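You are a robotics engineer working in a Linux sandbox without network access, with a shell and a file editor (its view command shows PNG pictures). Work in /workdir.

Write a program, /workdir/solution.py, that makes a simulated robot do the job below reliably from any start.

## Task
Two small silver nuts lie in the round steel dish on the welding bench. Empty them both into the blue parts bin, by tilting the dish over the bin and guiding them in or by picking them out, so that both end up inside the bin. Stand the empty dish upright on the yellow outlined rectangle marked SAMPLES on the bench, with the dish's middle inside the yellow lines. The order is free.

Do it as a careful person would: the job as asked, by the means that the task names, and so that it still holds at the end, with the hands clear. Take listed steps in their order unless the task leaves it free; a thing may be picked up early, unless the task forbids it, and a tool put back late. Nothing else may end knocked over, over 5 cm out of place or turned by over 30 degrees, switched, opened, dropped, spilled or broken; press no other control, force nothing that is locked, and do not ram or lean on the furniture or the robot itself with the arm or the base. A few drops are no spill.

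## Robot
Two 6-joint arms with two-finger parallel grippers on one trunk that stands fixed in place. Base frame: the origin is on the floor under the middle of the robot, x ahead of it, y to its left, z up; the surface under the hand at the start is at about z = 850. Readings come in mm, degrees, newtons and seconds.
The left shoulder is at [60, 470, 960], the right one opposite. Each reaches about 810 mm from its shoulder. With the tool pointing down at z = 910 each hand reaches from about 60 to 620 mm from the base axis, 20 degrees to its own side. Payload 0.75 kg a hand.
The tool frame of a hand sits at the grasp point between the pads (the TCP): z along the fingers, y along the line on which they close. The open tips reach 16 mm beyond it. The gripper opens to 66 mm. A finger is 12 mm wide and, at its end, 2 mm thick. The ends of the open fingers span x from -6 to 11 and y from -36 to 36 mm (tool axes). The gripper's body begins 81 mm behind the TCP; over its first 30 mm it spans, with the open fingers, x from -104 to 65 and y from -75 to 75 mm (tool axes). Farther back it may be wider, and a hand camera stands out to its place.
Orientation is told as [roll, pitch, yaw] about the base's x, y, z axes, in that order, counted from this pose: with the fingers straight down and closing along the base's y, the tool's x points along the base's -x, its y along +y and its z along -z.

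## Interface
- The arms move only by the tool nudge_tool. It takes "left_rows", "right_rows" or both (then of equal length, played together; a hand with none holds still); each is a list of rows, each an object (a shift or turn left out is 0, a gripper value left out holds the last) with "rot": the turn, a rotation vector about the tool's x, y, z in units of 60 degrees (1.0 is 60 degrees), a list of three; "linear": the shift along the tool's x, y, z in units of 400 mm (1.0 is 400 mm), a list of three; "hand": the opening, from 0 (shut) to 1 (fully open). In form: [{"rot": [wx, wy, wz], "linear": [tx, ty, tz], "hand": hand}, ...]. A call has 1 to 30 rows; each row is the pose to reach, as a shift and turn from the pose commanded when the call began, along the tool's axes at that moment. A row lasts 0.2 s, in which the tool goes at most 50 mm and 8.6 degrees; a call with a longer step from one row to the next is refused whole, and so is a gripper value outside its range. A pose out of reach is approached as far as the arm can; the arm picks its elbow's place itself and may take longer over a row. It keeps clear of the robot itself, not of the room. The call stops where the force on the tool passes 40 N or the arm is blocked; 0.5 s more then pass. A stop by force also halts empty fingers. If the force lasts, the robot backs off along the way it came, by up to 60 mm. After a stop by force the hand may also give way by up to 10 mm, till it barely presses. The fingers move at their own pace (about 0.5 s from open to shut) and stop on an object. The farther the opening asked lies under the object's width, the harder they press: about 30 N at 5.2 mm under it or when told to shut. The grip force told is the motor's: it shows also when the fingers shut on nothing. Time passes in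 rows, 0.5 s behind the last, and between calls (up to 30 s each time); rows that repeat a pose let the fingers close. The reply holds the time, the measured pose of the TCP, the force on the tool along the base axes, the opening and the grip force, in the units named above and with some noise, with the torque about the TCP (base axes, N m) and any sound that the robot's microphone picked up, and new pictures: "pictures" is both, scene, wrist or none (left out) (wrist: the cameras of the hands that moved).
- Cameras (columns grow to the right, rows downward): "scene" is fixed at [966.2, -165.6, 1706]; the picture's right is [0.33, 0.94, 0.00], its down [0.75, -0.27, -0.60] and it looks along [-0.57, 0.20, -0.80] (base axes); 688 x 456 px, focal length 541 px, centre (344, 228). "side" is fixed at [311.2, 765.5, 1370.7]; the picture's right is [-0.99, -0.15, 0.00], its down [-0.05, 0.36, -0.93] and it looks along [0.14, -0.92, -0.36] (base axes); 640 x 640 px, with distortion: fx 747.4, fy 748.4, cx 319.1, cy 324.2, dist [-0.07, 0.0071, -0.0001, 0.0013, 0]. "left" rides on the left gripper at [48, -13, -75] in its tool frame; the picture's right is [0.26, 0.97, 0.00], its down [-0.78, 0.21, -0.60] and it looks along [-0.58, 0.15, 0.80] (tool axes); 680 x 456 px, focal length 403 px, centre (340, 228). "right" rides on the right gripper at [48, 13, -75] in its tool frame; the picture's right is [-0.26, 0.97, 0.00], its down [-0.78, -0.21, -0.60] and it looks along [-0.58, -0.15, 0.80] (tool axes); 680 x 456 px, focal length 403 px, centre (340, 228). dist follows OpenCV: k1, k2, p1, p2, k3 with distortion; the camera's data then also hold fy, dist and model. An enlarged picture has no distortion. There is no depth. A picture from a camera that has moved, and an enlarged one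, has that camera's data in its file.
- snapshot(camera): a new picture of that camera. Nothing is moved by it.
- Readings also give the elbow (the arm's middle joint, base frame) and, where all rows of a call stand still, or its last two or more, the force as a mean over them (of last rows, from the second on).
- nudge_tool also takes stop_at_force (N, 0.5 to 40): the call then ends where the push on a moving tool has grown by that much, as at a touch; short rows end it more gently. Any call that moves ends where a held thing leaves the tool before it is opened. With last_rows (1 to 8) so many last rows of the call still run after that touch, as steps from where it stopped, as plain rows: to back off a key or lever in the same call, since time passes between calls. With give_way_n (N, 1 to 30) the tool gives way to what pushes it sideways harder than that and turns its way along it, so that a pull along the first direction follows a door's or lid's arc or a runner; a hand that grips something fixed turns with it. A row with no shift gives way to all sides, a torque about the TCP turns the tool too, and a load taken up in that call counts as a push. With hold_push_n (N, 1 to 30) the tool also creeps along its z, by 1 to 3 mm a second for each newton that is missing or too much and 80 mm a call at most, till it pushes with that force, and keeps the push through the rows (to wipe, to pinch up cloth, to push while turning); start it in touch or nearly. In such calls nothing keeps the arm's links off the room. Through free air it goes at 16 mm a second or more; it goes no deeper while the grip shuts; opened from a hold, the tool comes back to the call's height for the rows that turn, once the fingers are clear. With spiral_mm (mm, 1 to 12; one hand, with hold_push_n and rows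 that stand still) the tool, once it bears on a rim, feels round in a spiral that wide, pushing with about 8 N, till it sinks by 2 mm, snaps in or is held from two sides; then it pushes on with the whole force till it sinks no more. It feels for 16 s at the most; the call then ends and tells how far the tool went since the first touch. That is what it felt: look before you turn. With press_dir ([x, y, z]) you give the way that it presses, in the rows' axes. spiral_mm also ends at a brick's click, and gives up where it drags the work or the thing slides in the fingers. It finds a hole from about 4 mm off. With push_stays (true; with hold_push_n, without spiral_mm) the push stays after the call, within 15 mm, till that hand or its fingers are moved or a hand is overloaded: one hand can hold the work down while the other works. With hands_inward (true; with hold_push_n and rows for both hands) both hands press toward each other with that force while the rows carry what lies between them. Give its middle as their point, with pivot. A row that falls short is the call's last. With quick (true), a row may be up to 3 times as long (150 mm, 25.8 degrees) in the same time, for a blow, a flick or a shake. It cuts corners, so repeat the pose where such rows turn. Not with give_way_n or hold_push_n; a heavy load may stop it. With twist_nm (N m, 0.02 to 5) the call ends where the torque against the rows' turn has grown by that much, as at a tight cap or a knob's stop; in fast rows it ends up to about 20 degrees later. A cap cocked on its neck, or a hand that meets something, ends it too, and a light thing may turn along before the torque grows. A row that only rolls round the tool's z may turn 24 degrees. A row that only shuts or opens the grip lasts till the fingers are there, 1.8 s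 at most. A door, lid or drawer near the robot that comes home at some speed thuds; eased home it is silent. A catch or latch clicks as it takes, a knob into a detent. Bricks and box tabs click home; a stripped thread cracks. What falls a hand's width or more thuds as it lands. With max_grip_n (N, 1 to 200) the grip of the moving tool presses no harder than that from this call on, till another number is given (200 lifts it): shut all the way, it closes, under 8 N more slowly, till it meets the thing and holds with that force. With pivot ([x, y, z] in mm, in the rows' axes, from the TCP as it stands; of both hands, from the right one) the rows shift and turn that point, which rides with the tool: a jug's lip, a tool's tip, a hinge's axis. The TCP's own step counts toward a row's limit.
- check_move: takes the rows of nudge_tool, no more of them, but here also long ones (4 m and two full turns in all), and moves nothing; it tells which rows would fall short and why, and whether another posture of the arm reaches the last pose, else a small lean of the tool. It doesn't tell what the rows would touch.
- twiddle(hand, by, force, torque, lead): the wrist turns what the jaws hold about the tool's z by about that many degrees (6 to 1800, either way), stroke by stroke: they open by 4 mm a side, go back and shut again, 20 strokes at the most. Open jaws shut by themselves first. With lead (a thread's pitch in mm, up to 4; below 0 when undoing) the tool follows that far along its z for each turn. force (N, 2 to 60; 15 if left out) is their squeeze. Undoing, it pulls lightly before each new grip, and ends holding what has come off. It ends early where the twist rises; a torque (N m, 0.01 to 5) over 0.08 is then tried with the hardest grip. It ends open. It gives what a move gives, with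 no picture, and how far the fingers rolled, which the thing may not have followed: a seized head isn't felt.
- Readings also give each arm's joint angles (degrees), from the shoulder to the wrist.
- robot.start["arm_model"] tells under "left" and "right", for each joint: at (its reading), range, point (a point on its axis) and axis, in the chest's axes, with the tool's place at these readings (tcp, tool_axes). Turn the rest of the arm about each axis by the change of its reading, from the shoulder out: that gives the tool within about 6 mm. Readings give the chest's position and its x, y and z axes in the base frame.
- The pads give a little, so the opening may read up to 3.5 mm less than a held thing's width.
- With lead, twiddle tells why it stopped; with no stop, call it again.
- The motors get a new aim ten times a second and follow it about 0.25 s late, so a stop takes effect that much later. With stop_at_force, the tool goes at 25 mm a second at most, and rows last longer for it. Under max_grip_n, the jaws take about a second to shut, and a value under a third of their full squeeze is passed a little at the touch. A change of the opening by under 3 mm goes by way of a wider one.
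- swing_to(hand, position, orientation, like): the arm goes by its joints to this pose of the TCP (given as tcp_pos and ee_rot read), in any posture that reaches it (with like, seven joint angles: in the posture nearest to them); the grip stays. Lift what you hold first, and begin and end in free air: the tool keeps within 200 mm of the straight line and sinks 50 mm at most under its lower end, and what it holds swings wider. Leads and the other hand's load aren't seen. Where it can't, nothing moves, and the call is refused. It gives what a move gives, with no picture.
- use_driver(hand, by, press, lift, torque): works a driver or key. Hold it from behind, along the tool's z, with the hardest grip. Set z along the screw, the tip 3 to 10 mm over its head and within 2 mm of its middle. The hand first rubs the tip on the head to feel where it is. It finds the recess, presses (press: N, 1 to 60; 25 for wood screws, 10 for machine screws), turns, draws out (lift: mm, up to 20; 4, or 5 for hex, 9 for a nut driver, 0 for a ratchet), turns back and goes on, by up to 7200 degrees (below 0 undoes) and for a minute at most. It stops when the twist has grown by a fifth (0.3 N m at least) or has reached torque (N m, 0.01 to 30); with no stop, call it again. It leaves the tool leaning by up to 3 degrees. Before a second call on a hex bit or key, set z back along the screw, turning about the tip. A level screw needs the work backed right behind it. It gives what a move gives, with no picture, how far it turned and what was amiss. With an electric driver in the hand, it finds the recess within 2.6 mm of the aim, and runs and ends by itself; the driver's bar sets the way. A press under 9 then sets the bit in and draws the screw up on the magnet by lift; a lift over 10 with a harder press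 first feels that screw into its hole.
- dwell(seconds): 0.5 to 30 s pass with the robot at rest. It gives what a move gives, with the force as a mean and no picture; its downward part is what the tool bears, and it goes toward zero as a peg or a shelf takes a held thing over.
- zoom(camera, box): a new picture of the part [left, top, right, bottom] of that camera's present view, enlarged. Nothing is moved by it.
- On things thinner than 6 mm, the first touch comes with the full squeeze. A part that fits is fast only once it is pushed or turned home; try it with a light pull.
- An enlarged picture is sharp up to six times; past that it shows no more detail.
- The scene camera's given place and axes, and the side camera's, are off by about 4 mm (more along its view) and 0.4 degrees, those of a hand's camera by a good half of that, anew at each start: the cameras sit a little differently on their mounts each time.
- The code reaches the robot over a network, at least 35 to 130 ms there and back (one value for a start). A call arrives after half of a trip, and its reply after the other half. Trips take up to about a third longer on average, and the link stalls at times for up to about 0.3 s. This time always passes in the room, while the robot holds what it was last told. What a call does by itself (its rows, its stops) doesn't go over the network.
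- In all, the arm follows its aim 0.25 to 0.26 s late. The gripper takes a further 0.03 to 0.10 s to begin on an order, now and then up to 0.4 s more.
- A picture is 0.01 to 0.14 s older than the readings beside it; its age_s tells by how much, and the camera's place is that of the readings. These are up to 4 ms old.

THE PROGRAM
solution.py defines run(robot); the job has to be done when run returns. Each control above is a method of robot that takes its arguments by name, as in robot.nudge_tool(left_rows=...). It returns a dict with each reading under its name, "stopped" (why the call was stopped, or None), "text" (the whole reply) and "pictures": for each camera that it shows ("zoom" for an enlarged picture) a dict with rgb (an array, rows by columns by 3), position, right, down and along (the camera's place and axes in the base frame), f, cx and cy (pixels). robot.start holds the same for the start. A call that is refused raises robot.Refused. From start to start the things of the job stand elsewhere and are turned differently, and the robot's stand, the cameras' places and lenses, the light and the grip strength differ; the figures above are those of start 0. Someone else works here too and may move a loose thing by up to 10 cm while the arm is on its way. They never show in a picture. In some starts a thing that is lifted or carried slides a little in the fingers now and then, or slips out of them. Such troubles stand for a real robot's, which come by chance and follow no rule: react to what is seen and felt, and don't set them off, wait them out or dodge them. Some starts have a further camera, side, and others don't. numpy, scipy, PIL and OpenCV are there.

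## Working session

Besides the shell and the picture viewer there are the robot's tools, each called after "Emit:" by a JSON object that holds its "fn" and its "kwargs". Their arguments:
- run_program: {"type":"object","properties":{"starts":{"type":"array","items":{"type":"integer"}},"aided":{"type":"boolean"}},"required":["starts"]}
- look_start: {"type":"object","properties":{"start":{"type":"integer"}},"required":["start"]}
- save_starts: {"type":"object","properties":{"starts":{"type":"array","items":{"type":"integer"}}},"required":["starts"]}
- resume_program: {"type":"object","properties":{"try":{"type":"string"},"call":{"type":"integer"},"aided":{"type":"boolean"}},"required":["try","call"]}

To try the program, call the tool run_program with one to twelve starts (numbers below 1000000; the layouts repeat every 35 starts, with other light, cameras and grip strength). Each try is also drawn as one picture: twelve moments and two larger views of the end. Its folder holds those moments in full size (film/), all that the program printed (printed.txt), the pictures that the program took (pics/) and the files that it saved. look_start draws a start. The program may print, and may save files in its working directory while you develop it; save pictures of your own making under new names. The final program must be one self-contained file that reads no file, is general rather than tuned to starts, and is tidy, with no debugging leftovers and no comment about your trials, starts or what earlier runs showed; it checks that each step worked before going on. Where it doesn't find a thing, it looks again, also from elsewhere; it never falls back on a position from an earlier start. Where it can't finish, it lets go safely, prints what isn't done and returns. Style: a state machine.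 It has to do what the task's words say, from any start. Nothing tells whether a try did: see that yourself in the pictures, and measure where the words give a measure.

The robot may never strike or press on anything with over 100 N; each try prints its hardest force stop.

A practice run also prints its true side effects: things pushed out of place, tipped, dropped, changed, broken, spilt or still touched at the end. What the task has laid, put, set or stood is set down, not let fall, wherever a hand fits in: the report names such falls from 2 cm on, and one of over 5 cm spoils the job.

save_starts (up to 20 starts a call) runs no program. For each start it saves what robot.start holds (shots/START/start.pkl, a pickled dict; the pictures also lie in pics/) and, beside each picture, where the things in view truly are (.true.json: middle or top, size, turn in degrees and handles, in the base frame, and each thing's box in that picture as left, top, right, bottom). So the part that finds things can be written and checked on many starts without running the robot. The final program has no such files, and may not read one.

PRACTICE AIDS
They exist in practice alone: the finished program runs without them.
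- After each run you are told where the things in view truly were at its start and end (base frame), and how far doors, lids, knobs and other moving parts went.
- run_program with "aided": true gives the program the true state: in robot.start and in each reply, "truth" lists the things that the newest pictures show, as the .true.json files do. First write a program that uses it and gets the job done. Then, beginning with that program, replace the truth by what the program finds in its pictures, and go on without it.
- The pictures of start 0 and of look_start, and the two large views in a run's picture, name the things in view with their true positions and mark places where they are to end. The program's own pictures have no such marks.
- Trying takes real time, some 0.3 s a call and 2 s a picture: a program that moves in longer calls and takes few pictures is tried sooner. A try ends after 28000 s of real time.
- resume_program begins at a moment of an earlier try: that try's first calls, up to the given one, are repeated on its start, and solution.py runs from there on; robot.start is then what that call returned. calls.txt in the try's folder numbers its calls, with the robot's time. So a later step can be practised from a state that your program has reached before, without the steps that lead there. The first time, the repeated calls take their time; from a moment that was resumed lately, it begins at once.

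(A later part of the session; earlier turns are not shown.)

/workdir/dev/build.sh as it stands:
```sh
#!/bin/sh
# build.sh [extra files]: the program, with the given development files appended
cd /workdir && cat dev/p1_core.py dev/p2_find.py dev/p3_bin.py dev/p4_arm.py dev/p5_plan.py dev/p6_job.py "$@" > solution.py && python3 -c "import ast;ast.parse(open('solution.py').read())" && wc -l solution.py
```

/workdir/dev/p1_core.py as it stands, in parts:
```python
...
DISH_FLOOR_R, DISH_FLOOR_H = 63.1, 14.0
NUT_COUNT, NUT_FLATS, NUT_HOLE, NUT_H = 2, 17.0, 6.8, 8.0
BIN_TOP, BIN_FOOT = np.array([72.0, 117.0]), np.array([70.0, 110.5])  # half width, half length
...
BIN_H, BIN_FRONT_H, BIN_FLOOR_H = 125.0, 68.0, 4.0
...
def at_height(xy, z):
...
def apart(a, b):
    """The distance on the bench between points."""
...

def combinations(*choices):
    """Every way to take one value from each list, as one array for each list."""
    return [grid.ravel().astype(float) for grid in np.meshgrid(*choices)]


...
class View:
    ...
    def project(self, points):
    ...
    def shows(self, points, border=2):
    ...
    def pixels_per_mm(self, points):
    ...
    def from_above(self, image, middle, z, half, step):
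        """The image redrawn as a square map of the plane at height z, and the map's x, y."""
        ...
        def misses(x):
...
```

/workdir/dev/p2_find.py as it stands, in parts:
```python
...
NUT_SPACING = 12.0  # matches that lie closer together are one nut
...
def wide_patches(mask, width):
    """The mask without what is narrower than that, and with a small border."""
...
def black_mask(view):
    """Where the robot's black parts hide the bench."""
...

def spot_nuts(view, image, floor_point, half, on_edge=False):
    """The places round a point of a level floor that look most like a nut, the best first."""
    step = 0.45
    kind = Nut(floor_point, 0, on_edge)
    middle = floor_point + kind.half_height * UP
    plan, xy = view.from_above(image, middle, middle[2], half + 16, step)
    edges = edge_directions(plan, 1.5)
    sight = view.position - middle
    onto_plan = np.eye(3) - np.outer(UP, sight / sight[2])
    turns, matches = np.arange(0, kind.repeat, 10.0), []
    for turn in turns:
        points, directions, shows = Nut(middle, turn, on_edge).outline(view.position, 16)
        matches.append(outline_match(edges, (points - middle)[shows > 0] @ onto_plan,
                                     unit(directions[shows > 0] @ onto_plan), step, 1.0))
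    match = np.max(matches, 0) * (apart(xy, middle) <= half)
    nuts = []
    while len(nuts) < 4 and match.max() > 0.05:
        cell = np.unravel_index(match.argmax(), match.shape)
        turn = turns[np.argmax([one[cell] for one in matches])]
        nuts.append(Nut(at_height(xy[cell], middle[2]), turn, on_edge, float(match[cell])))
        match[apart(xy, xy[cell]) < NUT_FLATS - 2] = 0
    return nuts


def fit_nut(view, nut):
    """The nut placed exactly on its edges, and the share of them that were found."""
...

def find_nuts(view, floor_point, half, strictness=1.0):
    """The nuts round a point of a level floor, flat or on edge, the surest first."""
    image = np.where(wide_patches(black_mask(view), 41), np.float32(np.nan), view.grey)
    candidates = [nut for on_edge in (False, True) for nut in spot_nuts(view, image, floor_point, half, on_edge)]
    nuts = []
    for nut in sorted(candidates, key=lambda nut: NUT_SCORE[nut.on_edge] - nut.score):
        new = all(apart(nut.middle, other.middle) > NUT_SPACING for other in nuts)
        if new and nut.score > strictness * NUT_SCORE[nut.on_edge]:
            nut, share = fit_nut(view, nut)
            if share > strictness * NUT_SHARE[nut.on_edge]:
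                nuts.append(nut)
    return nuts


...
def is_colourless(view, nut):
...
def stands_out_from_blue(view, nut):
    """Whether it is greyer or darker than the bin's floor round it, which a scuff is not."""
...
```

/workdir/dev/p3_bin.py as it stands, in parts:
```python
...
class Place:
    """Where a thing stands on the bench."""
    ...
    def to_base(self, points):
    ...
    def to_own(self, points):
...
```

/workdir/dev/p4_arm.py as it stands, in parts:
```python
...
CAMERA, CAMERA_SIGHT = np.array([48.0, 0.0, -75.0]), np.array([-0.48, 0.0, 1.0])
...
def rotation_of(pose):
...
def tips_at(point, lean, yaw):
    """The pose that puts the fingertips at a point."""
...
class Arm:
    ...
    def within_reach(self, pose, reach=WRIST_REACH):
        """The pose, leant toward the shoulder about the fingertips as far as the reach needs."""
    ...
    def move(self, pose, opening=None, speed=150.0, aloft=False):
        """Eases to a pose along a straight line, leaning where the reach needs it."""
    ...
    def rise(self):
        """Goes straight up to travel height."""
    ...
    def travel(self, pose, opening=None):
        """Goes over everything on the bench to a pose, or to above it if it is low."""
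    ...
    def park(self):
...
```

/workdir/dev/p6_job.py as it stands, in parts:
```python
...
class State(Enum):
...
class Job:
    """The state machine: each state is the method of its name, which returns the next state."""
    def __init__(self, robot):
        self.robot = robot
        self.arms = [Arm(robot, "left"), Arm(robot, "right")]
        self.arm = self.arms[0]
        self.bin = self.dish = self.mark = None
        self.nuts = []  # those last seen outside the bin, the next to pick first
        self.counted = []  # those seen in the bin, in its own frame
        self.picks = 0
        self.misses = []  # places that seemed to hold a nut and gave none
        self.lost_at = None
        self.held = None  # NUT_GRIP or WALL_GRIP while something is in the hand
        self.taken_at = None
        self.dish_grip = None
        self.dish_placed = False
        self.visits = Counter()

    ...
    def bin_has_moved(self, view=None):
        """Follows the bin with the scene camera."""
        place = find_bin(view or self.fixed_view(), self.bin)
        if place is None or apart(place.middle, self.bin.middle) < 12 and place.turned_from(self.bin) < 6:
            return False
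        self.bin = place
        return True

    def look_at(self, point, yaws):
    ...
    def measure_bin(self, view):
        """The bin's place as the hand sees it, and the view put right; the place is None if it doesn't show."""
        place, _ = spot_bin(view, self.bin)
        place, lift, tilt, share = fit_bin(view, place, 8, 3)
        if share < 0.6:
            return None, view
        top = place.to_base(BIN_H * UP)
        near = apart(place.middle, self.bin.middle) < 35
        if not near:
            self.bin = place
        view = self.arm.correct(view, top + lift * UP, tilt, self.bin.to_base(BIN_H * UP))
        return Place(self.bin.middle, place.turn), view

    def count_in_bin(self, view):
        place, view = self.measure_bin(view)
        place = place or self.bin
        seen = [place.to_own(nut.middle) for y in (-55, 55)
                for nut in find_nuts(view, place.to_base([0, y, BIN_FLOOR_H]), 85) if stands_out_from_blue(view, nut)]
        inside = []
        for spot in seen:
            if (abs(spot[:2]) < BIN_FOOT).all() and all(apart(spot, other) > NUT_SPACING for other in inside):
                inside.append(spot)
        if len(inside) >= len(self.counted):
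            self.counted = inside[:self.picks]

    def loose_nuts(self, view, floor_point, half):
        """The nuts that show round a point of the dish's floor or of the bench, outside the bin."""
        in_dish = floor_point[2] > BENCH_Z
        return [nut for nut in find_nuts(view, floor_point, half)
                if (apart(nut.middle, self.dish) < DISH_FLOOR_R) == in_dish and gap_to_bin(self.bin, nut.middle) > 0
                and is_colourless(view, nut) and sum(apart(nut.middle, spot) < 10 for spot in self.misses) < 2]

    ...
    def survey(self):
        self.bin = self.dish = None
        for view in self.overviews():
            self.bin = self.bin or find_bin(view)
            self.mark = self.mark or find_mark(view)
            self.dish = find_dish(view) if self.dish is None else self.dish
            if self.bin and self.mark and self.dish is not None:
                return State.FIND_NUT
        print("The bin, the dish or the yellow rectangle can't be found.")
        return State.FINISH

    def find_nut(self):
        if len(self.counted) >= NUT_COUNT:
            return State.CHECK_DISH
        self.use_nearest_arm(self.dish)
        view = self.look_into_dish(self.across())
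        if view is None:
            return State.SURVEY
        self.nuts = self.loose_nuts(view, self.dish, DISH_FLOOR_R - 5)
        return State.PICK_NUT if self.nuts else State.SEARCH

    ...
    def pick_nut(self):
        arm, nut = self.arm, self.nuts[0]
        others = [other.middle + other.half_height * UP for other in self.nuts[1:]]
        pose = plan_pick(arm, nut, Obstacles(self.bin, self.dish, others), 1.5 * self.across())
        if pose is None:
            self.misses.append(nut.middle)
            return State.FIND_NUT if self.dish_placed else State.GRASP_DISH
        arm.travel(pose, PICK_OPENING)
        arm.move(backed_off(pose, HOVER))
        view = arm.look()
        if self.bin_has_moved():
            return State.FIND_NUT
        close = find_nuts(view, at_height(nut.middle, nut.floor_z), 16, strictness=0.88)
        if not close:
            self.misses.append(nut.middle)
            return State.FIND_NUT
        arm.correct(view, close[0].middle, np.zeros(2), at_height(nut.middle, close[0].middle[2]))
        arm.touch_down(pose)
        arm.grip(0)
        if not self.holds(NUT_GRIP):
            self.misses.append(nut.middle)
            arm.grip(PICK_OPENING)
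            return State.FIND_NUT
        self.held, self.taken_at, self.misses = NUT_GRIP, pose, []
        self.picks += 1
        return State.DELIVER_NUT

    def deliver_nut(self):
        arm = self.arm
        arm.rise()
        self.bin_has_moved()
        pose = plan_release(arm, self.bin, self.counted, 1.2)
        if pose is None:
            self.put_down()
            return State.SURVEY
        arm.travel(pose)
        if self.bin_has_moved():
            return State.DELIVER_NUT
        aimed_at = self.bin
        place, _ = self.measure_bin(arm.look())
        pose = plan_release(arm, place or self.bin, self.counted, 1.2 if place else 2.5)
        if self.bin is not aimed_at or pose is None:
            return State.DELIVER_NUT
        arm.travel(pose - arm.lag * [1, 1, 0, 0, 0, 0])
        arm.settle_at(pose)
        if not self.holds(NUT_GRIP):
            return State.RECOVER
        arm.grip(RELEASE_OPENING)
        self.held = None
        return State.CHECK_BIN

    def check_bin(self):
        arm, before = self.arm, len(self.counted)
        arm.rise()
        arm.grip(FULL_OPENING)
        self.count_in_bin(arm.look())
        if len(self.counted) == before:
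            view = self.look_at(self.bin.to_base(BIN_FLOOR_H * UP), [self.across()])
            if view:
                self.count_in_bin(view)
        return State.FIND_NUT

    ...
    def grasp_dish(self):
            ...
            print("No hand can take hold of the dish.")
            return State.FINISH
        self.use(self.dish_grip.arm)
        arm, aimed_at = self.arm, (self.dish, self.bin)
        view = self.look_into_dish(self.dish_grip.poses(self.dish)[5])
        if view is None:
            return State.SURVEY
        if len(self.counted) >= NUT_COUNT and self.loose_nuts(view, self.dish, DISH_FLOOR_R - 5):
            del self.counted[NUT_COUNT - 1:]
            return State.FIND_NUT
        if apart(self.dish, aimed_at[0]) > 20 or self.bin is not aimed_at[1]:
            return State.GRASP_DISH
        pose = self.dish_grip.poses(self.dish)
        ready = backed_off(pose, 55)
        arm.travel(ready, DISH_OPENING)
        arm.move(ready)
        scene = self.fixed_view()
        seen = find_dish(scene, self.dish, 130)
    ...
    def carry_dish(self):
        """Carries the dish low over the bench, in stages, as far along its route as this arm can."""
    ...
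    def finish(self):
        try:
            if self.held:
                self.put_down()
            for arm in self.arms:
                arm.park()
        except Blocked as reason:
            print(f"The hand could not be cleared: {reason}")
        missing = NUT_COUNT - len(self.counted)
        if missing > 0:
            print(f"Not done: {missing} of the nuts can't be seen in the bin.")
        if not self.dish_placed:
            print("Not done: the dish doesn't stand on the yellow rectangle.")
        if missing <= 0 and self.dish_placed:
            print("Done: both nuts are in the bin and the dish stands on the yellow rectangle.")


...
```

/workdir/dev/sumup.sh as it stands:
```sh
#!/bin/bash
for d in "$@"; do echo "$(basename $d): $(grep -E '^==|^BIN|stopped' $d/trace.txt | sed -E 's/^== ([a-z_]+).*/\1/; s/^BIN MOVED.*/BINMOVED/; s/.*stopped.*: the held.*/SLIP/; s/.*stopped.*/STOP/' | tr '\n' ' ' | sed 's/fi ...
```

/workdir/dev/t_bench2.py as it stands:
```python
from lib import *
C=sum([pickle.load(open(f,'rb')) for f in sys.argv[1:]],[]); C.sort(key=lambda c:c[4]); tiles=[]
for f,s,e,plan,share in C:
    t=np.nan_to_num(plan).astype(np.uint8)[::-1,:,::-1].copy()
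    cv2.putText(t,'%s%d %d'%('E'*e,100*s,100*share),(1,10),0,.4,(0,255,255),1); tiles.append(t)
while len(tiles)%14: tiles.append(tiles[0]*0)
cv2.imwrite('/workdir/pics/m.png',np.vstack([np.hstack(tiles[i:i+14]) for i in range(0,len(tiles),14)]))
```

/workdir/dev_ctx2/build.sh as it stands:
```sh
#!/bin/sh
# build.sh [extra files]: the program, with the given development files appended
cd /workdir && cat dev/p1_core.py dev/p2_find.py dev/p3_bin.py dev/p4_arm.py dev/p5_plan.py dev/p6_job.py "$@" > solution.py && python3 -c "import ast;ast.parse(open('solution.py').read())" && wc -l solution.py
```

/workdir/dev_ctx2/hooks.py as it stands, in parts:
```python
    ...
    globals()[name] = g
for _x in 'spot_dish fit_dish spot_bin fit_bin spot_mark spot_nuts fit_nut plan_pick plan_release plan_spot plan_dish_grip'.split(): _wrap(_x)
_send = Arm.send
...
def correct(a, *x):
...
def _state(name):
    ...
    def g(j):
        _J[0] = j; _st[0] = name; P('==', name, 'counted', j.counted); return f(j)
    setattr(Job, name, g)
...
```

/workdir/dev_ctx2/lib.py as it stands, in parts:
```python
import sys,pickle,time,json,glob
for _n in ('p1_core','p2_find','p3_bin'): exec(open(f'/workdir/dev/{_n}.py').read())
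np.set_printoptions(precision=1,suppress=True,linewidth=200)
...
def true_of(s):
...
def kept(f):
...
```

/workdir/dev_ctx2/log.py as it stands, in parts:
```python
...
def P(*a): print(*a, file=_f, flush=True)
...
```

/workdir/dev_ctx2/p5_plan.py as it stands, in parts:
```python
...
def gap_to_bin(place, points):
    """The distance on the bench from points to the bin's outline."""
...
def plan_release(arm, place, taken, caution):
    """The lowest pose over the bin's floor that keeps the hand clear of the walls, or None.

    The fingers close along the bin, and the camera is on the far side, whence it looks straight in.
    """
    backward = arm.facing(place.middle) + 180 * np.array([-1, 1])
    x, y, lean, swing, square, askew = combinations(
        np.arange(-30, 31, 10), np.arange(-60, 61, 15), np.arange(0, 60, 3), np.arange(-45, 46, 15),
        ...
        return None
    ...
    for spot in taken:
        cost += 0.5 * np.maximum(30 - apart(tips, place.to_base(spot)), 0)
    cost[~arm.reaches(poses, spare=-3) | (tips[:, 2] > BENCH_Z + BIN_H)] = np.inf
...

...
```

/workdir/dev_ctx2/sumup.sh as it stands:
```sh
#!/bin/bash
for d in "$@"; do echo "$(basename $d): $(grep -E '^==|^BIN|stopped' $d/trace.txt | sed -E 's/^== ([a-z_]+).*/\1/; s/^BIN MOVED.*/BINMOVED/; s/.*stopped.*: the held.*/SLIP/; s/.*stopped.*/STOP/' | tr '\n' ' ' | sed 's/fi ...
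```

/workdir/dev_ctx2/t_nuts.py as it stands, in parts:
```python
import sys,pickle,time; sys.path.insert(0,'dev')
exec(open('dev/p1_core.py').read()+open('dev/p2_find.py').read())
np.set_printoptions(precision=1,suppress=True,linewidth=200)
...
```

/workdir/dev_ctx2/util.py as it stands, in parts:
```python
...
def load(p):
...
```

View /workdir/pics/m.png

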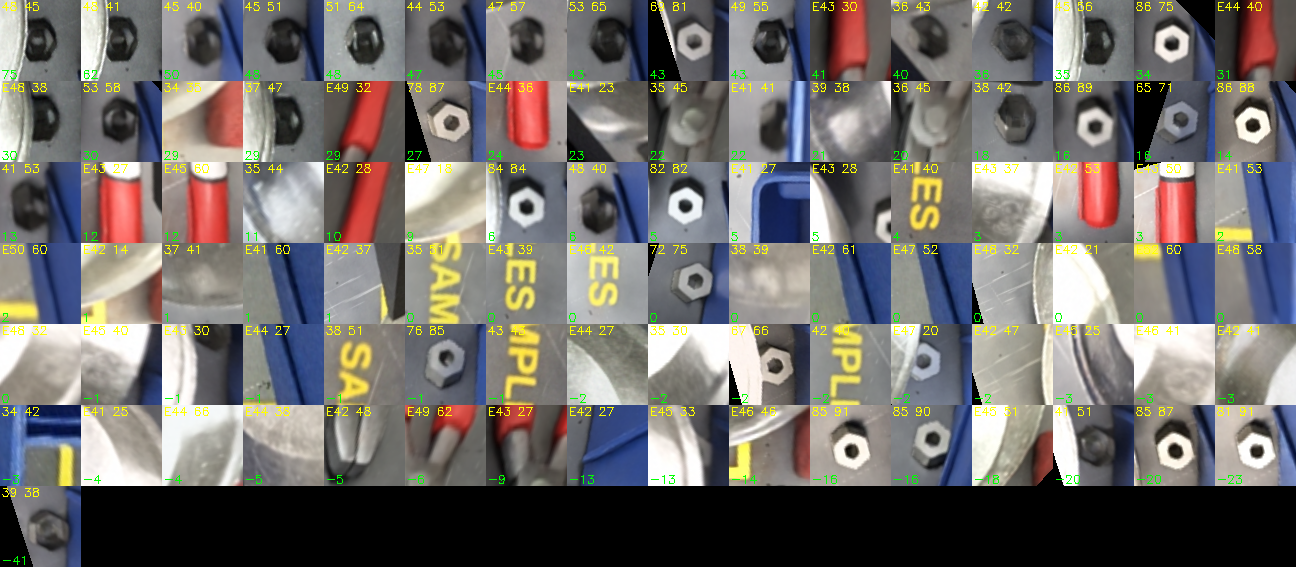

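```bash
cd /workdir/dev; cat > t_v.py <<'E'
from lib import *
for _n in ('p4_arm','p5_plan'): exec(open(f'/workdir/dev/{_n}.py').read())
tiles=[]
for a in sys.argv[1:]:
    if not a.endswith('pkl'): P=np.array(eval(a),float); continue
    v=kept(a); q=np.rint(v.project(P)).astype(int)
    if not v.shows(P,20): continue
    im=cv2.cvtColor(v.rgb,cv2.COLOR_RGB2BGR); w=int(60*v.pixels_per_mm(P))
    t=cv2.resize(cv2.getRectSubPix(im,(w,w),tuple(map(float,q))),(150,150),interpolation=cv2.INTER_CUBIC)
    if t.std()<12: continue
    image=np.where(wide_patches(black_mask(v),41),np.float32(np.nan),v.grey)
    N=[spot_nuts(v,image,P,22,e)[:1] for e in (False,True)]
    cv2.putText(t,a.split('/')[-1][:4]+' '+' '.join('%d/%d'%(100*n[0].score,100*fit_nut(v,n[0])[1]) if n else '-' for n in N),(2,14),0,.42,(0,255,255),1); tiles.append(t)
while len(tiles)%9: tiles.append(tiles[0]*0)
cv2.imwrite('/workdir/pics/m.png',np.vstack([np.hstack(tiles[i:i+9]) for i in range(0,len(tiles),9)]))
E
python3 t_v.py 482,62,850 $(ls ../runs/012_start11/v*t_search*) 480,12,850 $(ls ../runs/012_start1/v*t_pick* | tail -2) 586,80,854 $(ls ../runs/012_start17/v*t_{search,check_bin}* | sort | awk -F/ '{print}' | grep -E "check_bin|search" | head -60 | grep -E "v0(14|15|17|18|5[0-9]|6[0-4])") 572,171,854 $(ls ../runs/012_start17/v*t_check_bin*); ls ../runs/012_start17 | grep -E "t_(search|check)" | cut -c1-12 | tr '\n' ' '
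```

```text
v014_left_ch v017_left_se v018_left_se v019_left_se v021_left_se v023_left_se v036_left_se v037_left_se v038_right_s v040_right_s v042_left_se v048_left_ch v049_left_ch v052_left_se v053_left_se v054_right_s v056_right_s v058_left_se v059_left_se v060_left_se v061_left_se v062_left_se v063_left_se v064_left_se v065_left_se v066_left_se v067_left_se v068_left_se v069_left_se v070_right_s v071_right_s v072_right_s 
```

View /workdir/pics/m.png

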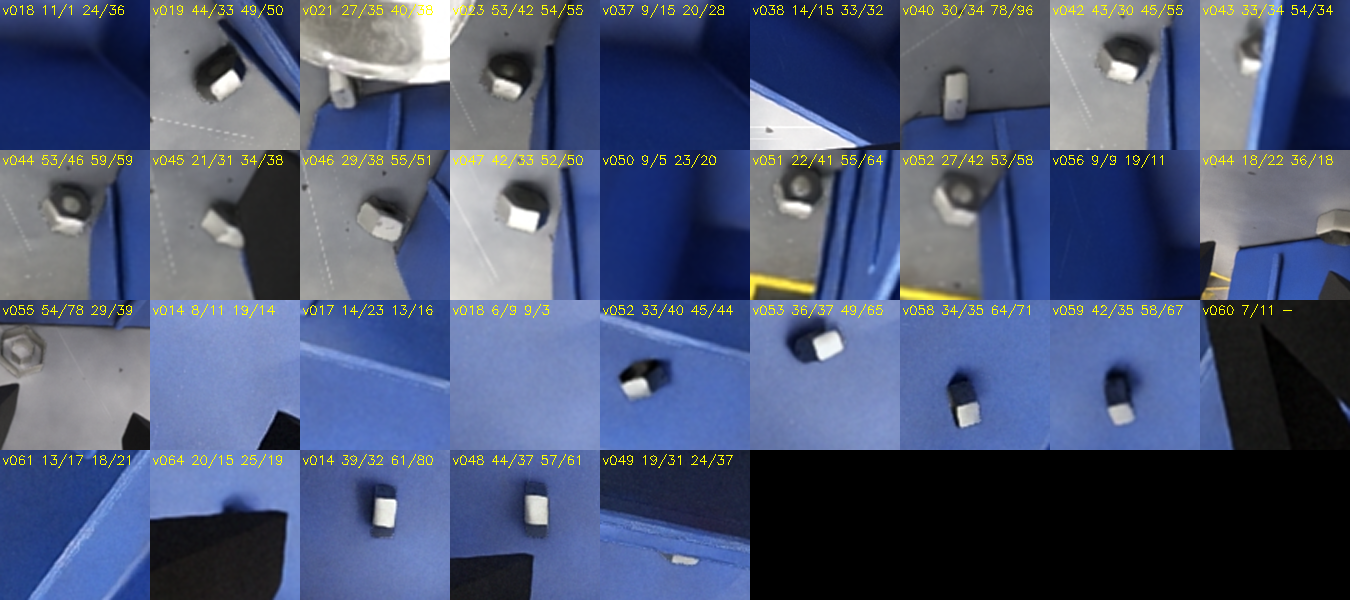

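```bash
cd /workdir; python3 - <<'E'
p='dev/p2_find.py'; s=open(p).read()
s=s.replace("while len(nuts) < 4 and match.max() > 0.05:","while len(nuts) < 8 and match.max() > 0.3:")
s=s.replace('''    candidates = [nut for on_edge in (False, True) for nut in spot_nuts(view, image, floor_point, half, on_edge)]
''','''    rough = [nut for on_edge in (False, True) for nut in spot_nuts(view, image, floor_point, half, on_edge)]
    candidates = [nut for near in rough
                  for nut in spot_nuts(view, image, at_height(near.middle, near.floor_z), 5, near.on_edge)]
''')
s=s.replace("def spot_nuts(view, image, floor_point, half, on_edge=False):","def spot_nuts(view, image, floor_point, half, on_edge):")
open(p,'w').write(s)

p='dev/p5_plan.py'; s=open(p).read()
s=s.replace("apart(tips, place.to_base(spot))","apart(tips, spot)")
open(p,'w').write(s)

p='dev/p6_job.py'; s=open(p).read()
s=s.replace('''        self.counted = []  # those seen in the bin, in its own frame
        self.picks = 0
''','''        self.sightings = []  # where nuts were seen in the bin since it was last disturbed
        self.picks = self.in_bin = 0
''')
old=s[s.index('    def count_in_bin'):s.index('    def loose_nuts')]
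new='''    def count_in_bin(self, view):
        """Adds the nuts that this picture shows in the bin to those that other pictures have shown."""
        place, view = self.measure_bin(view)
        if place is None:
            return
        seen = []
        for y in (-55, 55):
            for nut in find_nuts(view, place.to_base([0, y, BIN_FLOOR_H]), 85):
                inside = (abs(place.to_own(nut.middle)[:2]) < BIN_FOOT).all()
                if inside and stands_out_from_blue(view, nut) and clear_of(nut.middle, seen, NUT_SPACING):
                    seen.append(nut.middle)
        self.sightings = seen + [spot for spot in self.sightings if clear_of(spot, seen, 35)]
        self.in_bin = max(self.in_bin, min(len(self.sightings), self.picks))

'''
s=s.replace(old,new)
s=s.replace('''        self.bin = place
        return True
''','''        self.bin, self.sightings = place, []
        return True
''')
s=s.replace('''        near = apart(place.middle, self.bin.middle) < 35
        if not near:
            self.bin = place
''','''        if apart(place.middle, self.bin.middle) > 35:
            self.bin, self.sightings = place, []
''')
s=s.replace("len(self.counted) >= NUT_COUNT","self.in_bin >= NUT_COUNT")
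s=s.replace("            del self.counted[NUT_COUNT - 1:]\n","            self.in_bin, self.sightings = NUT_COUNT - 1, []\n")
s=s.replace("self.counted, 1.2","self.sightings, 1.2")
s=s.replace("arm, before = self.arm, len(self.counted)","arm, before, self.sightings = self.arm, self.in_bin, []")
s=s.replace("if len(self.counted) == before:","if self.in_bin == before:")
s=s.replace("NUT_COUNT - len(self.counted)","NUT_COUNT - self.in_bin")
s=s.replace('''        self.bin = self.dish = None
        for view''','''        self.bin, self.dish, self.sightings = None, None, []
        for view''')
s=s.replace('''nut.floor_z), 16, strictness=0.88)''','''nut.floor_z), 26, strictness=0.88)''')
s=s.replace('''        arm.correct(view, close[0].middle, np.zeros(2), at_height(nut.middle, close[0].middle[2]))
''','''        seen = min((one.middle for one in close), key=lambda middle: apart(middle, nut.middle))
        arm.correct(view, seen, np.zeros(2), at_height(nut.middle, seen[2]))
''')
open(p,'w').write(s)

p='dev/p1_core.py'; s=open(p).read()
s=s.replace('''def combinations(''','''def clear_of(point, others, mm):
    return all(apart(point, other) > mm for other in others)


def combinations(''')
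open(p,'w').write(s)
p='dev/p2_find.py'; s=open(p).read()
s=s.replace("new = all(apart(nut.middle, other.middle) > NUT_SPACING for other in nuts)","new = clear_of(nut.middle, [other.middle for other in nuts], NUT_SPACING)")
open(p,'w').write(s)
p='dev/hooks.py'; s=open(p).read()
s=s.replace("'counted', j.counted","'in_bin', j.in_bin, *j.sightings").replace(" spot_nuts fit_nut "," find_nuts ")
open(p,'w').write(s)
E
grep -n counted dev/p*.py; cd dev; cat > t_str.py <<'E'
from lib import *
for _n in ('p4_arm','p5_plan'): exec(open(f'/workdir/dev/{_n}.py').read())
G=find_nuts.__globals__; _fit=fit_nut
def fit_nut2(v,n):
    r=_fit(v,n); r[0].share=r[1]; return r
G['fit_nut']=fit_nut2
out=[]
for d in sys.argv[2:]:
    for f in sorted(glob.glob(d+'/v*t_search*')+glob.glob(d+'/v*t_grasp*')+glob.glob(d+'/v*t_find_nut*')):
        v=kept(f); pl=Place(*v.kw['bin']); dish=v.kw['dish']
        p=v.kw['pose']; s=rotation_of(p)@CAMERA_SIGHT; pt=v.position+s*(850-v.position[2])/s[2]
        fp,half=(dish,63) if apart(pt,dish)<25 else (pt,110)
        for n in find_nuts(v,fp,half):
            if gap_to_bin(pl,n.middle)>0 and (apart(n.middle,dish)<63)==(half<100) and is_colourless(v,n):
                if n.on_edge or n.score<.52:
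                    out.append((f,n.score,n.on_edge,v.from_above(v.rgb.astype(np.float32),n.middle,n.middle[2],20,0.5)[0],n.share))
pickle.dump(out,open(sys.argv[1],'wb')); print(len(out))
E
time (python3 t_str.py /tmp/b1.pkl ../runs/009* ../runs/012_start1? & python3 t_str.py /tmp/b2.pkl ../runs/010* ../runs/011_start13 ../runs/011_start1 ../runs/012_start{1,22}; wait); python3 t_bench2.py /tmp/b1.pkl /tmp/b2.pkl
```

```text
16
17
real	1m40.569s
user	3m0.552s
sys	0m3.601s
```

View /workdir/pics/m.png

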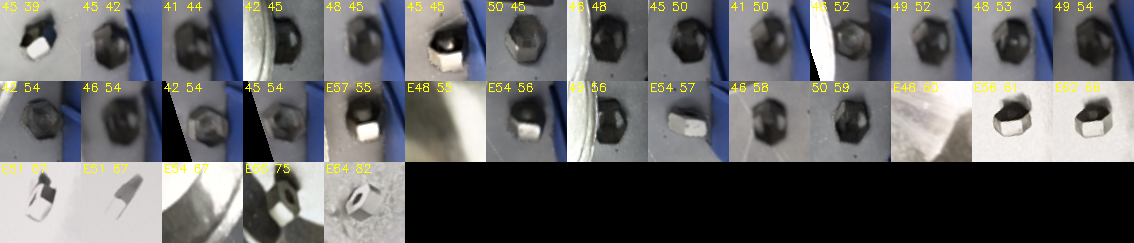

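```bash
cd /workdir; python3 - <<'E'
p='dev/p6_job.py'; s=open(p).read()
old='''        if self.in_bin >= NUT_COUNT and self.loose_nuts(view, self.dish, DISH_FLOOR_R - 5):
            self.in_bin, self.sightings = NUT_COUNT - 1, []
            return State.FIND_NUT
'''
new='''        left_over = self.loose_nuts(view, self.dish, DISH_FLOOR_R - 5)
        if left_over and self.in_bin >= NUT_COUNT:
            self.misses.append(left_over[0].middle)
            self.in_bin, self.sightings = NUT_COUNT - 1, []
            return State.FIND_NUT
'''
assert old in s
s=s.replace(old,new)
open(p,'w').write(s)
E
python3 - <<'E'
import pickle
for f in ('/tmp/b1.pkl','/tmp/b2.pkl'):
    for c in pickle.load(open(f,'rb')):
        if c[2]: print(c[0][8:], '%.2f %.2f'%(c[1],c[4]))
E
dev/build.sh dev/hooks.py dev/o_drop.py
```

```text
009_start0/v015_left_find_nut.pkl 0.51 0.67
009_start0/v019_left_search.pkl 0.51 0.68
009_start0/v021_left_search.pkl 0.64 0.83
009_start2/v015_left_find_nut.pkl 0.66 0.75
009_start3/v007_left_find_nut.pkl 0.62 0.66
009_start3/v015_left_find_nut.pkl 0.56 0.61
012_start11/v015_left_find_nut.pkl 0.54 0.68
012_start11/v023_left_search.pkl 0.55 0.57
012_start11/v046_left_search.pkl 0.55 0.58
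012_start13/v024_left_search.pkl 0.57 0.55
012_start19/v068_left_search.pkl 0.48 0.55
012_start22/v021_left_search.pkl 0.49 0.61
1347 solution.py
```

Emit:
{"fn": "run_program", "kwargs": {"starts": [11,1,17,19,23,25], "aided": true}}

```text
start 11: the program ran to its end; ended at 206 s after 138 calls; force stops 0; side effects: none; picture: runs/013_start11/film.png
truly, at the start (base frame, mm): M10 nut middle [390.0, 130.0, 868.0], turned -90.0 degrees; parts bin middle [570.0, 150.0, 912.0], turned 0.0 degrees; M10 nut middle [390.0, 85.0, 868.0], turned -90.0 degrees; steel parts dish middle [390.0, 110.0, 871.0], turned -90.0 degrees; yellow marked square top [530.0, -110.0, 850.0], turned -90.0 degrees
truly, at the end (base frame, mm): M10 nut middle [556.0, 157.0, 858.0], turned -176.0 degrees; parts bin middle [574.0, 153.0, 912.0], turned 1.0 degrees; M10 nut middle [548.0, 200.0, 858.0], turned -55.0 degrees; steel parts dish middle [525.0, -112.0, 871.0], turned -109.0 degrees; yellow marked square top [530.0, -110.0, 850.0], turned -90.0 degrees; marker pen middle [575.0, 375.0, 859.0], turned -88.0 degrees
DELIVER_NUT was interrupted: the held thing left the tool
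Done: both nuts are in the bin and the dish stands on the yellow rectangle.

start 1: the program ran to its end; ended at 340 s after 194 calls; force stops 0; side effects: none; picture: runs/013_start1/film.png
truly, at the start (base frame, mm): M10 nut middle [390.0, 30.0, 868.0], turned -90.0 degrees; parts bin middle [570.0, 50.0, 912.0], turned 0.0 degrees; M10 nut middle [390.0, -15.0, 868.0], turned -90.0 degrees; steel parts dish middle [390.0, 10.0, 871.0], turned -90.0 degrees; yellow marked square top [530.0, -210.0, 850.0], turned -90.0 degrees
truly, at the end (base frame, mm): M10 nut middle [614.0, 109.0, 862.0], turned -14.0 degrees; parts bin middle [579.0, 49.0, 912.0], turned 3.0 degrees; M10 nut middle [520.0, 21.0, 862.0], turned 98.0 degrees; steel parts dish middle [526.0, -202.0, 871.0], turned -110.0 degrees; yellow marked square top [530.0, -210.0, 850.0], turned -90.0 degrees; scouring pad middle [660.0, -260.0, 856.0], turned -2.0 degrees
truly, parts that move: brush start button slides from 0 (shut) to 4 (open) mm: -0 at the start, -0 to -0 on the way, -0 at the end
DELIVER_NUT was interrupted: the held thing left the tool
Done: both nuts are in the bin and the dish stands on the yellow rectangle.

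start 17: the program ran to its end; ended at 276 s after 174 calls; force stops 0; side effects: none; picture: runs/013_start17/film.png
truly, at the start (base frame, mm): M10 nut middle [390.0, 80.0, 868.0], turned -90.0 degrees; parts bin middle [570.0, 100.0, 912.0], turned 0.0 degrees; M10 nut middle [390.0, 35.0, 868.0], turned -90.0 degrees; steel parts dish middle [390.0, 60.0, 871.0], turned -90.0 degrees; yellow marked square top [530.0, -160.0, 850.0], turned -90.0 degrees
truly, at the end (base frame, mm): M10 nut middle [624.0, 101.0, 858.0], turned 116.0 degrees; parts bin middle [566.0, 37.0, 912.0], turned -1.0 degrees; M10 nut middle [574.0, 79.0, 858.0], turned -69.0 degrees; steel parts dish middle [528.0, -172.0, 871.0], turned -113.0 degrees; yellow marked square top [530.0, -160.0, 850.0], turned -90.0 degrees; marker pen middle [575.0, 325.0, 859.0], turned -88.0 degrees
DELIVER_NUT was interrupted: the held thing left the tool
CARRY_DISH was interrupted: stopped in row 11 (right hand): the held thing left the tool; the commanded pose is now the measured one
Done: both nuts are in the bin and the dish stands on the yellow rectangle.

start 19: the program ran to its end; ended at 389 s after 231 calls; force stops 0; side effects: none; picture: runs/013_start19/film.png
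truly, at the start (base frame, mm): M10 nut middle [390.0, 80.0, 868.0], turned -90.0 degrees; parts bin middle [570.0, 100.0, 912.0], turned 0.0 degrees; M10 nut middle [390.0, 35.0, 868.0], turned -90.0 degrees; steel parts dish middle [390.0, 60.0, 871.0], turned -90.0 degrees; yellow marked square top [530.0, -160.0, 850.0], turned -90.0 degrees
truly, at the end (base frame, mm): M10 nut middle [571.0, 139.0, 858.0], turned -119.0 degrees; parts bin middle [570.0, 100.0, 912.0], turned 0.0 degrees; M10 nut middle [555.0, 148.0, 862.0], turned 81.0 degrees; steel parts dish middle [527.0, -156.0, 871.0], turned -108.0 degrees; yellow marked square top [530.0, -160.0, 850.0], turned -90.0 degrees; marker pen middle [575.0, 325.0, 859.0], turned -88.0 degrees
truly, parts that move: brush start button slides from 0 (shut) to 4 (open) mm: -0 at the start, -0 to -0 on the way, -0 at the end; jig tilt switch turns from -60 (shut) to 60 (open) degrees: 0 at the start, 0 to 0 on the way, 0 at the end
DELIVER_NUT was interrupted: the held thing left the tool
Done: both nuts are in the bin and the dish stands on the yellow rectangle.

start 23: the program ran to its end; ended at 279 s after 163 calls; force stops 0; side effects: none; picture: runs/013_start23/film.png
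truly, at the start (base frame, mm): M10 nut middle [390.0, 80.0, 868.0], turned -90.0 degrees; parts bin middle [570.0, 100.0, 912.0], turned 0.0 degrees; M10 nut middle [390.0, 35.0, 868.0], turned -90.0 degrees; steel parts dish middle [390.0, 60.0, 871.0], turned -90.0 degrees; yellow marked square top [530.0, -160.0, 850.0], turned -90.0 degrees; marker pen middle [575.0, 325.0, 859.0], turned -88.0 degrees
truly, at the end (base frame, mm): M10 nut middle [576.0, 155.0, 858.0], turned -132.0 degrees; parts bin middle [570.0, 100.0, 912.0], turned 0.0 degrees; M10 nut middle [561.0, -2.0, 858.0], turned 99.0 degrees; steel parts dish middle [532.0, -156.0, 871.0], turned -111.0 degrees; yellow marked square top [530.0, -160.0, 850.0], turned -90.0 degrees; marker pen middle [575.0, 325.0, 859.0], turned -88.0 degrees
truly, parts that move: line clamp switch turns from -45 (shut) to 45 (open) degrees: -45 at the start, -45 to -45 on the way, -45 at the end; brush start button slides from 0 (shut) to 4 (open) mm: -0 at the start, -0 to -0 on the way, -0 at the end
DELIVER_NUT was interrupted: the held thing left the tool
DELIVER_NUT was interrupted: stopped in row 27 (left hand): the held thing left the tool; the commanded pose is now the measured one
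Done: both nuts are in the bin and the dish stands on the yellow rectangle.

start 25: the program ran to its end; ended at 261 s after 160 calls; force stops 0; side effects: none; picture: runs/013_start25/film.png
truly, at the start (base frame, mm): M10 nut middle [390.0, 80.0, 868.0], turned -90.0 degrees; parts bin middle [570.0, 100.0, 912.0], turned 0.0 degrees; M10 nut middle [390.0, 35.0, 868.0], turned -90.0 degrees; steel parts dish middle [390.0, 60.0, 871.0], turned -90.0 degrees; yellow marked square top [530.0, -160.0, 850.0], turned -90.0 degrees; marker pen middle [575.0, 325.0, 859.0], turned -88.0 degrees
truly, at the end (base frame, mm): M10 nut middle [563.0, 137.0, 858.0], turned 119.0 degrees; parts bin middle [570.0, 100.0, 912.0], turned 0.0 degrees; M10 nut middle [560.0, 154.0, 858.0], turned -121.0 degrees; steel parts dish middle [527.0, -158.0, 871.0], turned -111.0 degrees; yellow marked square top [530.0, -160.0, 850.0], turned -90.0 degrees
truly, parts that move: brush start button slides from 0 (shut) to 4 (open) mm: -0 at the start, -0 to -0 on the way, -0 at the end
DELIVER_NUT was interrupted: the held thing left the tool
Done: both nuts are in the bin and the dish stands on the yellow rectangle.
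```

```bash
cd /workdir/dev; python3 - <<'E'
from lib import *
from collections import defaultdict
L=defaultdict(list)
for s in range(35):
    T=true_of(s); L[tuple(T['dish'][:2].astype(int).tolist())].append(s)
for k,v in sorted(L.items()): print(k,v)
E
cat > o_move.py <<'E'

# ======== practice overlay: things are shifted by the robot first, or the belief is made stale
import os, re
_S = int(re.findall(r'start(\d+)', os.getcwd())[-1])
_plan = _PLAN[_S]
_run = run
def run(robot):
    if 'dish' in _plan:
        j = Job(robot); j.survey(); target = j.dish[:2] + _plan['dish']
        j.route = lambda: np.linspace(j.dish[:2], target, 13)
        j.grasp_dish(); j.carry_dish()
        for a in j.arms: a.park()
        k = Job(robot); k.arms = j.arms; k.arm = j.arm; P('#### JOB'); k.run()
    else:
        _run(robot)
_dn = Job.deliver_nut; _once = set()
def dn(j):
    if 'bin' in _plan and 'bin' not in _once:
        _once.add('bin'); a = j.arm; b = j.bin.middle
        def at(y): return a.within_reach(tips_at(np.array([b[0] - 5, y, 900.]), np.array([-28., -10.]), -90.))
        a.travel(at(b[1] + 145)); a.move(at(b[1] + 145)); a.move(at(b[1] + 112 - _plan['bin']), speed=40); a.move(at(b[1] + 145 - _plan['bin'])); a.rise(); P('#### PUSHED')
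    return _dn(j)
Job.deliver_nut = dn
def _stale(name):
    f = getattr(Job, name)
    def g(j):
        if name in _plan and name not in _once:
            _once.add(name); d = np.r_[_plan[name], 0.]; j.dish = j.dish + d
            for n in j.nuts: n.middle = n.middle + d
            P('#### STALE', name)
        return f(j)
    setattr(Job, name, g)
for _x in ('find_nut', 'pick_nut', 'grasp_dish'): _stale(_x)
E
```

```text
(390, 10) [1]
(390, 60) [5, 9, 12, 15, 17, 19, 21, 23, 25, 27, 28, 29, 30, 31, 32, 33, 34]
(390, 110) [4, 8, 11, 14, 16, 18, 20, 22, 24, 26]
(440, 60) [0, 3, 7, 10, 13]
(440, 110) [2, 6]
```

```bash
cd /workdir; cat > /tmp/plan.py <<'E'

_PLAN = {2: {'dish': (-15, 100)}, 1: {'dish': (-10, -100)}, 3: {'bin': 100}, 36: {'bin': 100},
         5: {'pick_nut': (0, 70), 'grasp_dish': (0, -80)}, 4: {'dish': (-50, 80), 'find_nut': (0, -90), 'pick_nut': (-10, -40)}}
E
dev/build.sh dev/hooks.py /tmp/plan.py dev/o_move.py
```

```text
1364 solution.py
```

Emit:
{"fn": "run_program", "kwargs": {"starts": [2,1,3,36,5,4], "aided": true}}

```text
start 2: the program ran to its end; ended at 227 s after 168 calls; force stops 0; side effects: none; picture: runs/014_start2/film.png
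truly, at the start (base frame, mm): M10 nut middle [440.0, 130.0, 868.0], turned -90.0 degrees; parts bin middle [620.0, 150.0, 912.0], turned 0.0 degrees; M10 nut middle [440.0, 85.0, 868.0], turned -90.0 degrees; steel parts dish middle [440.0, 110.0, 871.0], turned -90.0 degrees; yellow marked square top [580.0, -110.0, 850.0], turned -90.0 degrees
truly, at the end (base frame, mm): M10 nut middle [666.0, 147.0, 858.0], turned -180.0 degrees; parts bin middle [620.0, 150.0, 912.0], turned 0.0 degrees; M10 nut middle [636.0, 195.0, 858.0], turned -132.0 degrees; steel parts dish middle [586.0, -119.0, 871.0], turned -103.0 degrees; yellow marked square top [580.0, -110.0, 850.0], turned -90.0 degrees; marker pen middle [625.0, 375.0, 859.0], turned -88.0 degrees
Done: both nuts are in the bin and the dish stands on the yellow rectangle.

start 1: the program ran to its end; ended at 282 s after 179 calls; force stops 0; side effects: none; picture: runs/014_start1/film.png
truly, at the start (base frame, mm): M10 nut middle [390.0, 30.0, 868.0], turned -90.0 degrees; parts bin middle [570.0, 50.0, 912.0], turned 0.0 degrees; M10 nut middle [390.0, -15.0, 868.0], turned -90.0 degrees; steel parts dish middle [390.0, 10.0, 871.0], turned -90.0 degrees; yellow marked square top [530.0, -210.0, 850.0], turned -90.0 degrees
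truly, at the end (base frame, mm): M10 nut middle [627.0, 84.0, 862.0], turned -111.0 degrees; parts bin middle [570.0, 50.0, 912.0], turned 0.0 degrees; M10 nut middle [623.0, 127.0, 862.0], turned 71.0 degrees; steel parts dish middle [526.0, -208.0, 871.0], turned -109.0 degrees; yellow marked square top [530.0, -210.0, 850.0], turned -90.0 degrees
truly, parts that move: brush start button slides from 0 (shut) to 4 (open) mm: -0 at the start, -0 to -0 on the way, -0 at the end
Done: both nuts are in the bin and the dish stands on the yellow rectangle.

start 3: the program ran to its end; ended at 286 s after 171 calls; force stops 0; side effects: bin blue was pushed out of place; picture: runs/014_start3/film.png
truly, at the start (base frame, mm): M10 nut middle [440.0, 80.0, 868.0], turned -90.0 degrees; parts bin middle [620.0, 100.0, 912.0], turned 0.0 degrees; M10 nut middle [440.0, 35.0, 868.0], turned -90.0 degrees; steel parts dish middle [440.0, 60.0, 871.0], turned -90.0 degrees; yellow marked square top [580.0, -160.0, 850.0], turned -90.0 degrees
truly, at the end (base frame, mm): M10 nut middle [682.0, -21.0, 858.0], turned 36.0 degrees; parts bin middle [622.0, -11.0, 912.0], turned 1.0 degrees; M10 nut middle [671.0, -87.0, 858.0], turned 137.0 degrees; steel parts dish middle [595.0, -228.0, 871.0], turned -121.0 degrees; yellow marked square top [580.0, -160.0, 850.0], turned -90.0 degrees; marker pen middle [625.0, 325.0, 859.0], turned -88.0 degrees
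Done: both nuts are in the bin and the dish stands on the yellow rectangle.

start 36: the program ran to its end; ended at 171 s after 106 calls; force stops 0; side effects: bin blue was pushed out of place; picture: runs/014_start36/film.png
truly, at the start (base frame, mm): M10 nut middle [390.0, 30.0, 868.0], turned -90.0 degrees; parts bin middle [570.0, 50.0, 912.0], turned 0.0 degrees; M10 nut middle [390.0, -15.0, 868.0], turned -90.0 degrees; steel parts dish middle [390.0, 10.0, 871.0], turned -90.0 degrees; yellow marked square top [530.0, -210.0, 850.0], turned -90.0 degrees
truly, at the end (base frame, mm): M10 nut middle [599.0, -83.0, 862.0], turned 167.0 degrees; parts bin middle [576.0, -55.0, 912.0], turned 1.0 degrees; M10 nut middle [626.0, -105.0, 858.0], turned -172.0 degrees; steel parts dish middle [532.0, -259.0, 871.0], turned -117.0 degrees; yellow marked square top [530.0, -210.0, 850.0], turned -90.0 degrees; scouring pad middle [660.0, -260.0, 856.0], turned -2.0 degrees
truly, parts that move: brush start button slides from 0 (shut) to 4 (open) mm: -0 at the start, -0 to -0 on the way, -0 at the end; cup brush turns from 0 (shut) to 360 (open) degrees: 0 at the start, 0 to 0 on the way, 0 at the end; welding torch trigger slides from 0 (shut) to 5 (open) mm: -0 at the start, -0 to -0 on the way, -0 at the end
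Done: both nuts are in the bin and the dish stands on the yellow rectangle.

start 5: the program ran to its end; ended at 175 s after 123 calls; force stops 0; side effects: none; picture: runs/014_start5/film.png
truly, at the start (base frame, mm): M10 nut middle [390.0, 80.0, 868.0], turned -90.0 degrees; parts bin middle [570.0, 100.0, 912.0], turned 0.0 degrees; M10 nut middle [390.0, 35.0, 868.0], turned -90.0 degrees; steel parts dish middle [390.0, 60.0, 871.0], turned -90.0 degrees; yellow marked square top [530.0, -160.0, 850.0], turned -90.0 degrees
truly, at the end (base frame, mm): M10 nut middle [610.0, 96.0, 858.0], turned -61.0 degrees; parts bin middle [570.0, 100.0, 912.0], turned 0.0 degrees; M10 nut middle [573.0, 143.0, 858.0], turned -124.0 degrees; steel parts dish middle [527.0, -159.0, 871.0], turned -115.0 degrees; yellow marked square top [530.0, -160.0, 850.0], turned -90.0 degrees; marker pen middle [575.0, 325.0, 859.0], turned -88.0 degrees
Done: both nuts are in the bin and the dish stands on the yellow rectangle.

start 4: the program ran to its end; ended at 299 s after 216 calls; force stops 0; side effects: none; picture: runs/014_start4/film.png
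truly, at the start (base frame, mm): M10 nut middle [390.0, 130.0, 868.0], turned -90.0 degrees; parts bin middle [570.0, 150.0, 912.0], turned 0.0 degrees; M10 nut middle [390.0, 85.0, 868.0], turned -90.0 degrees; steel parts dish middle [390.0, 110.0, 871.0], turned -90.0 degrees; yellow marked square top [530.0, -110.0, 850.0], turned -90.0 degrees
truly, at the end (base frame, mm): M10 nut middle [566.0, 146.0, 862.0], turned -121.0 degrees; parts bin middle [570.0, 150.0, 912.0], turned 0.0 degrees; M10 nut middle [550.0, 193.0, 858.0], turned -120.0 degrees; steel parts dish middle [537.0, -121.0, 871.0], turned -129.0 degrees; yellow marked square top [530.0, -110.0, 850.0], turned -90.0 degrees; marker pen middle [575.0, 375.0, 859.0], turned -88.0 degrees
Done: both nuts are in the bin and the dish stands on the yellow rectangle.
```

```bash
cd /workdir; dev/sumup.sh runs/014*; for s in 1 3 4; do echo "-- $s"; grep -E "^== (search|deliver|check_bin|grasp|carry|check_dish)|####|plan_release|plan_dish|plan_spot" runs/014_start$s/trace.txt | cut -c1-100 | tr -s ' ' | tr '\n' ';'; echo; done
```

```text
014_start1: survey grasp_dish carry_dish survey NUT find_nut pick_nut find_nut pick_nut find_nut search pick_nut grasp_dish carry_dish check_dish NUT find_nut check_dish finish 
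014_start2: survey grasp_dish carry_dish survey NUT NUT find_nut DISH grasp_dish carry_dish check_dish finish 
014_start3: survey find_nut pick_nut deliver_nut BINMOVED deliver_nut deliver_nut deliver_nut deliver_nut survey find_nut pick_nut grasp_dish carry_dish check_dish NUT NUT find_nut search check_dish finish 
014_start36: survey find_nut pick_nut deliver_nut BINMOVED check_bin NUT find_nut DISH finish 
014_start4: survey grasp_dish carry_dish survey find_nut pick_nut NUT NUT find_nut DISH grasp_dish carry_dish DISH finish 
014_start5: survey find_nut pick_nut NUT NUT find_nut check_dish grasp_dish grasp_dish carry_dish check_dish finish 
-- 1
== grasp_dish in_bin 0; plan_dish_grip grip right 0 -90;== carry_dish in_bin 0;#### JOB;== deliver_nut in_bin 0; plan_release [ 551.7 102.7 918.4 -7.6 -9.3 -179.2]; plan_release [ 561. 103.2 926.9 -8.6 -19.2 -181.5];== check_bin in_bin 0;== search in_bin 1 [619.6 131.5 862.5];== grasp_dish in_bin 1 [614.8 130.5 862.5]; plan_spot [ 528. -209.]; plan_dish_grip grip right 0 -90;== carry_dish in_bin 1 [614.8 130.5 862.5]; plan_spot [ 528. -209.];== check_dish in_bin 1 [614.8 130.5 862.5];== deliver_nut in_bin 1 [614.8 130.5 862.5]; plan_release [557.5 32.1 966.4 34.5 -33.3 195.8]; plan_release [556.8 32.6 963.6 32.4 -31.3 192.2];== check_bin in_bin 1 [614.8 130.5 862.5];== check_dish in_bin 2 [621.5 135. 862.5] [624.5 90.9 862.5];
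-- 3
#### PUSHED;== deliver_nut in_bin 0; plan_release [ 627.2 29.9 971.7 -22.7 -49. -193.8]; plan_release None;== deliver_nut in_bin 0; plan_release [ 627.2 29.9 971.7 -22.7 -49. -193.8]; plan_release None;== deliver_nut in_bin 0; plan_release [ 627.2 29.9 971.7 -22.7 -49. -193.8]; plan_release None;== deliver_nut in_bin 0; plan_release [ 627.2 29.9 971.7 -22.7 -49. -193.8]; plan_release None;== deliver_nut in_bin 0; plan_release None;== grasp_dish in_bin 0; plan_spot [ 592. -221.]; plan_dish_grip grip right 0 -90;== carry_dish in_bin 0; plan_spot [ 592. -221.];== check_dish in_bin 0;== deliver_nut in_bin 0; plan_release [638. -40.9 967. 22.1 -49.3 196.2]; plan_release [633.3 -53.9 965.2 18.4 -41.1 186.3];== check_bin in_bin 0;== deliver_nut in_bin 1 [688.9 -9.9 858. ]; plan_release [638. -40.9 967. 22.1 -49.3 196.2]; plan_release [641.2 -38.1 961.7 19.6 -43.8 186.5];== check_bin in_bin 1 [688.9 -9.9 858. ];== search in_bin 1 [692.2 -10.3 858. ];== check_dish in_bin 2 [694.7 -13.7 858. ] [688. -78.8 858. ];
-- 4
== grasp_dish in_bin 0; plan_dish_grip grip left 0 -90;== carry_dish in_bin 0;#### JOB;#### STALE find_nut;#### STALE pick_nut;== deliver_nut in_bin 0; plan_release [ 546.4 152.8 907.6 -6.4 -10.1 -179.9]; plan_release [ 546.5 153.2 907.5 -6.4 -10.1 -181.9];== check_bin in_bin 0;== deliver_nut in_bin 1 [557.7 147.2 862.5]; plan_release [ 538.3 196. 906.9 -0.1 -3. -179.9]; plan_release [ 539.6 196.7 906.8 -0.1 -3. -181.6];== check_bin in_bin 1 [557.7 147.2 862.5];== check_dish in_bin 2 [558.6 148.3 862.5] [543.7 195. 858. ];== grasp_dish in_bin 2 [558.6 148.3 862.5] [543.7 195. 858. ]; plan_spot [ 524. -115.]; plan_dish_grip grip right 0 -90;== carry_dish in_bin 2 [558.6 148.3 862.5] [543.7 195. 858. ]; plan_spot [ 524. -115.];== check_dish in_bin 2 [558.6 148.3 862.5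] [543.7 195. 858. ];== grasp_dish in_bin 2 [558.6 148.3 862.5] [543.7 195. 858. ]; plan_spot [ 524. -115.]; plan_dish_grip grip left 0 -90;== carry_dish in_bin 2 [558.6 148.3 862.5] [543.7 195. 858. ]; plan_spot [ 524. -115.];== check_dish in_bin 2 [558.6 148.3 862.5] [543.7 195. 858. ];== grasp_dish in_bin 2 [558.6 148.3 862.5] [543.7 195. 858. ]; plan_spot [ 524. -115.]; plan_dish_grip grip right 0 -90;== carry_dish in_bin 2 [558.6 148.3 862.5] [543.7 195. 858. ]; plan_spot [ 524. -115.];== check_dish in_bin 2 [558.6 148.3 862.5] [543.7 195. 858. ];
```

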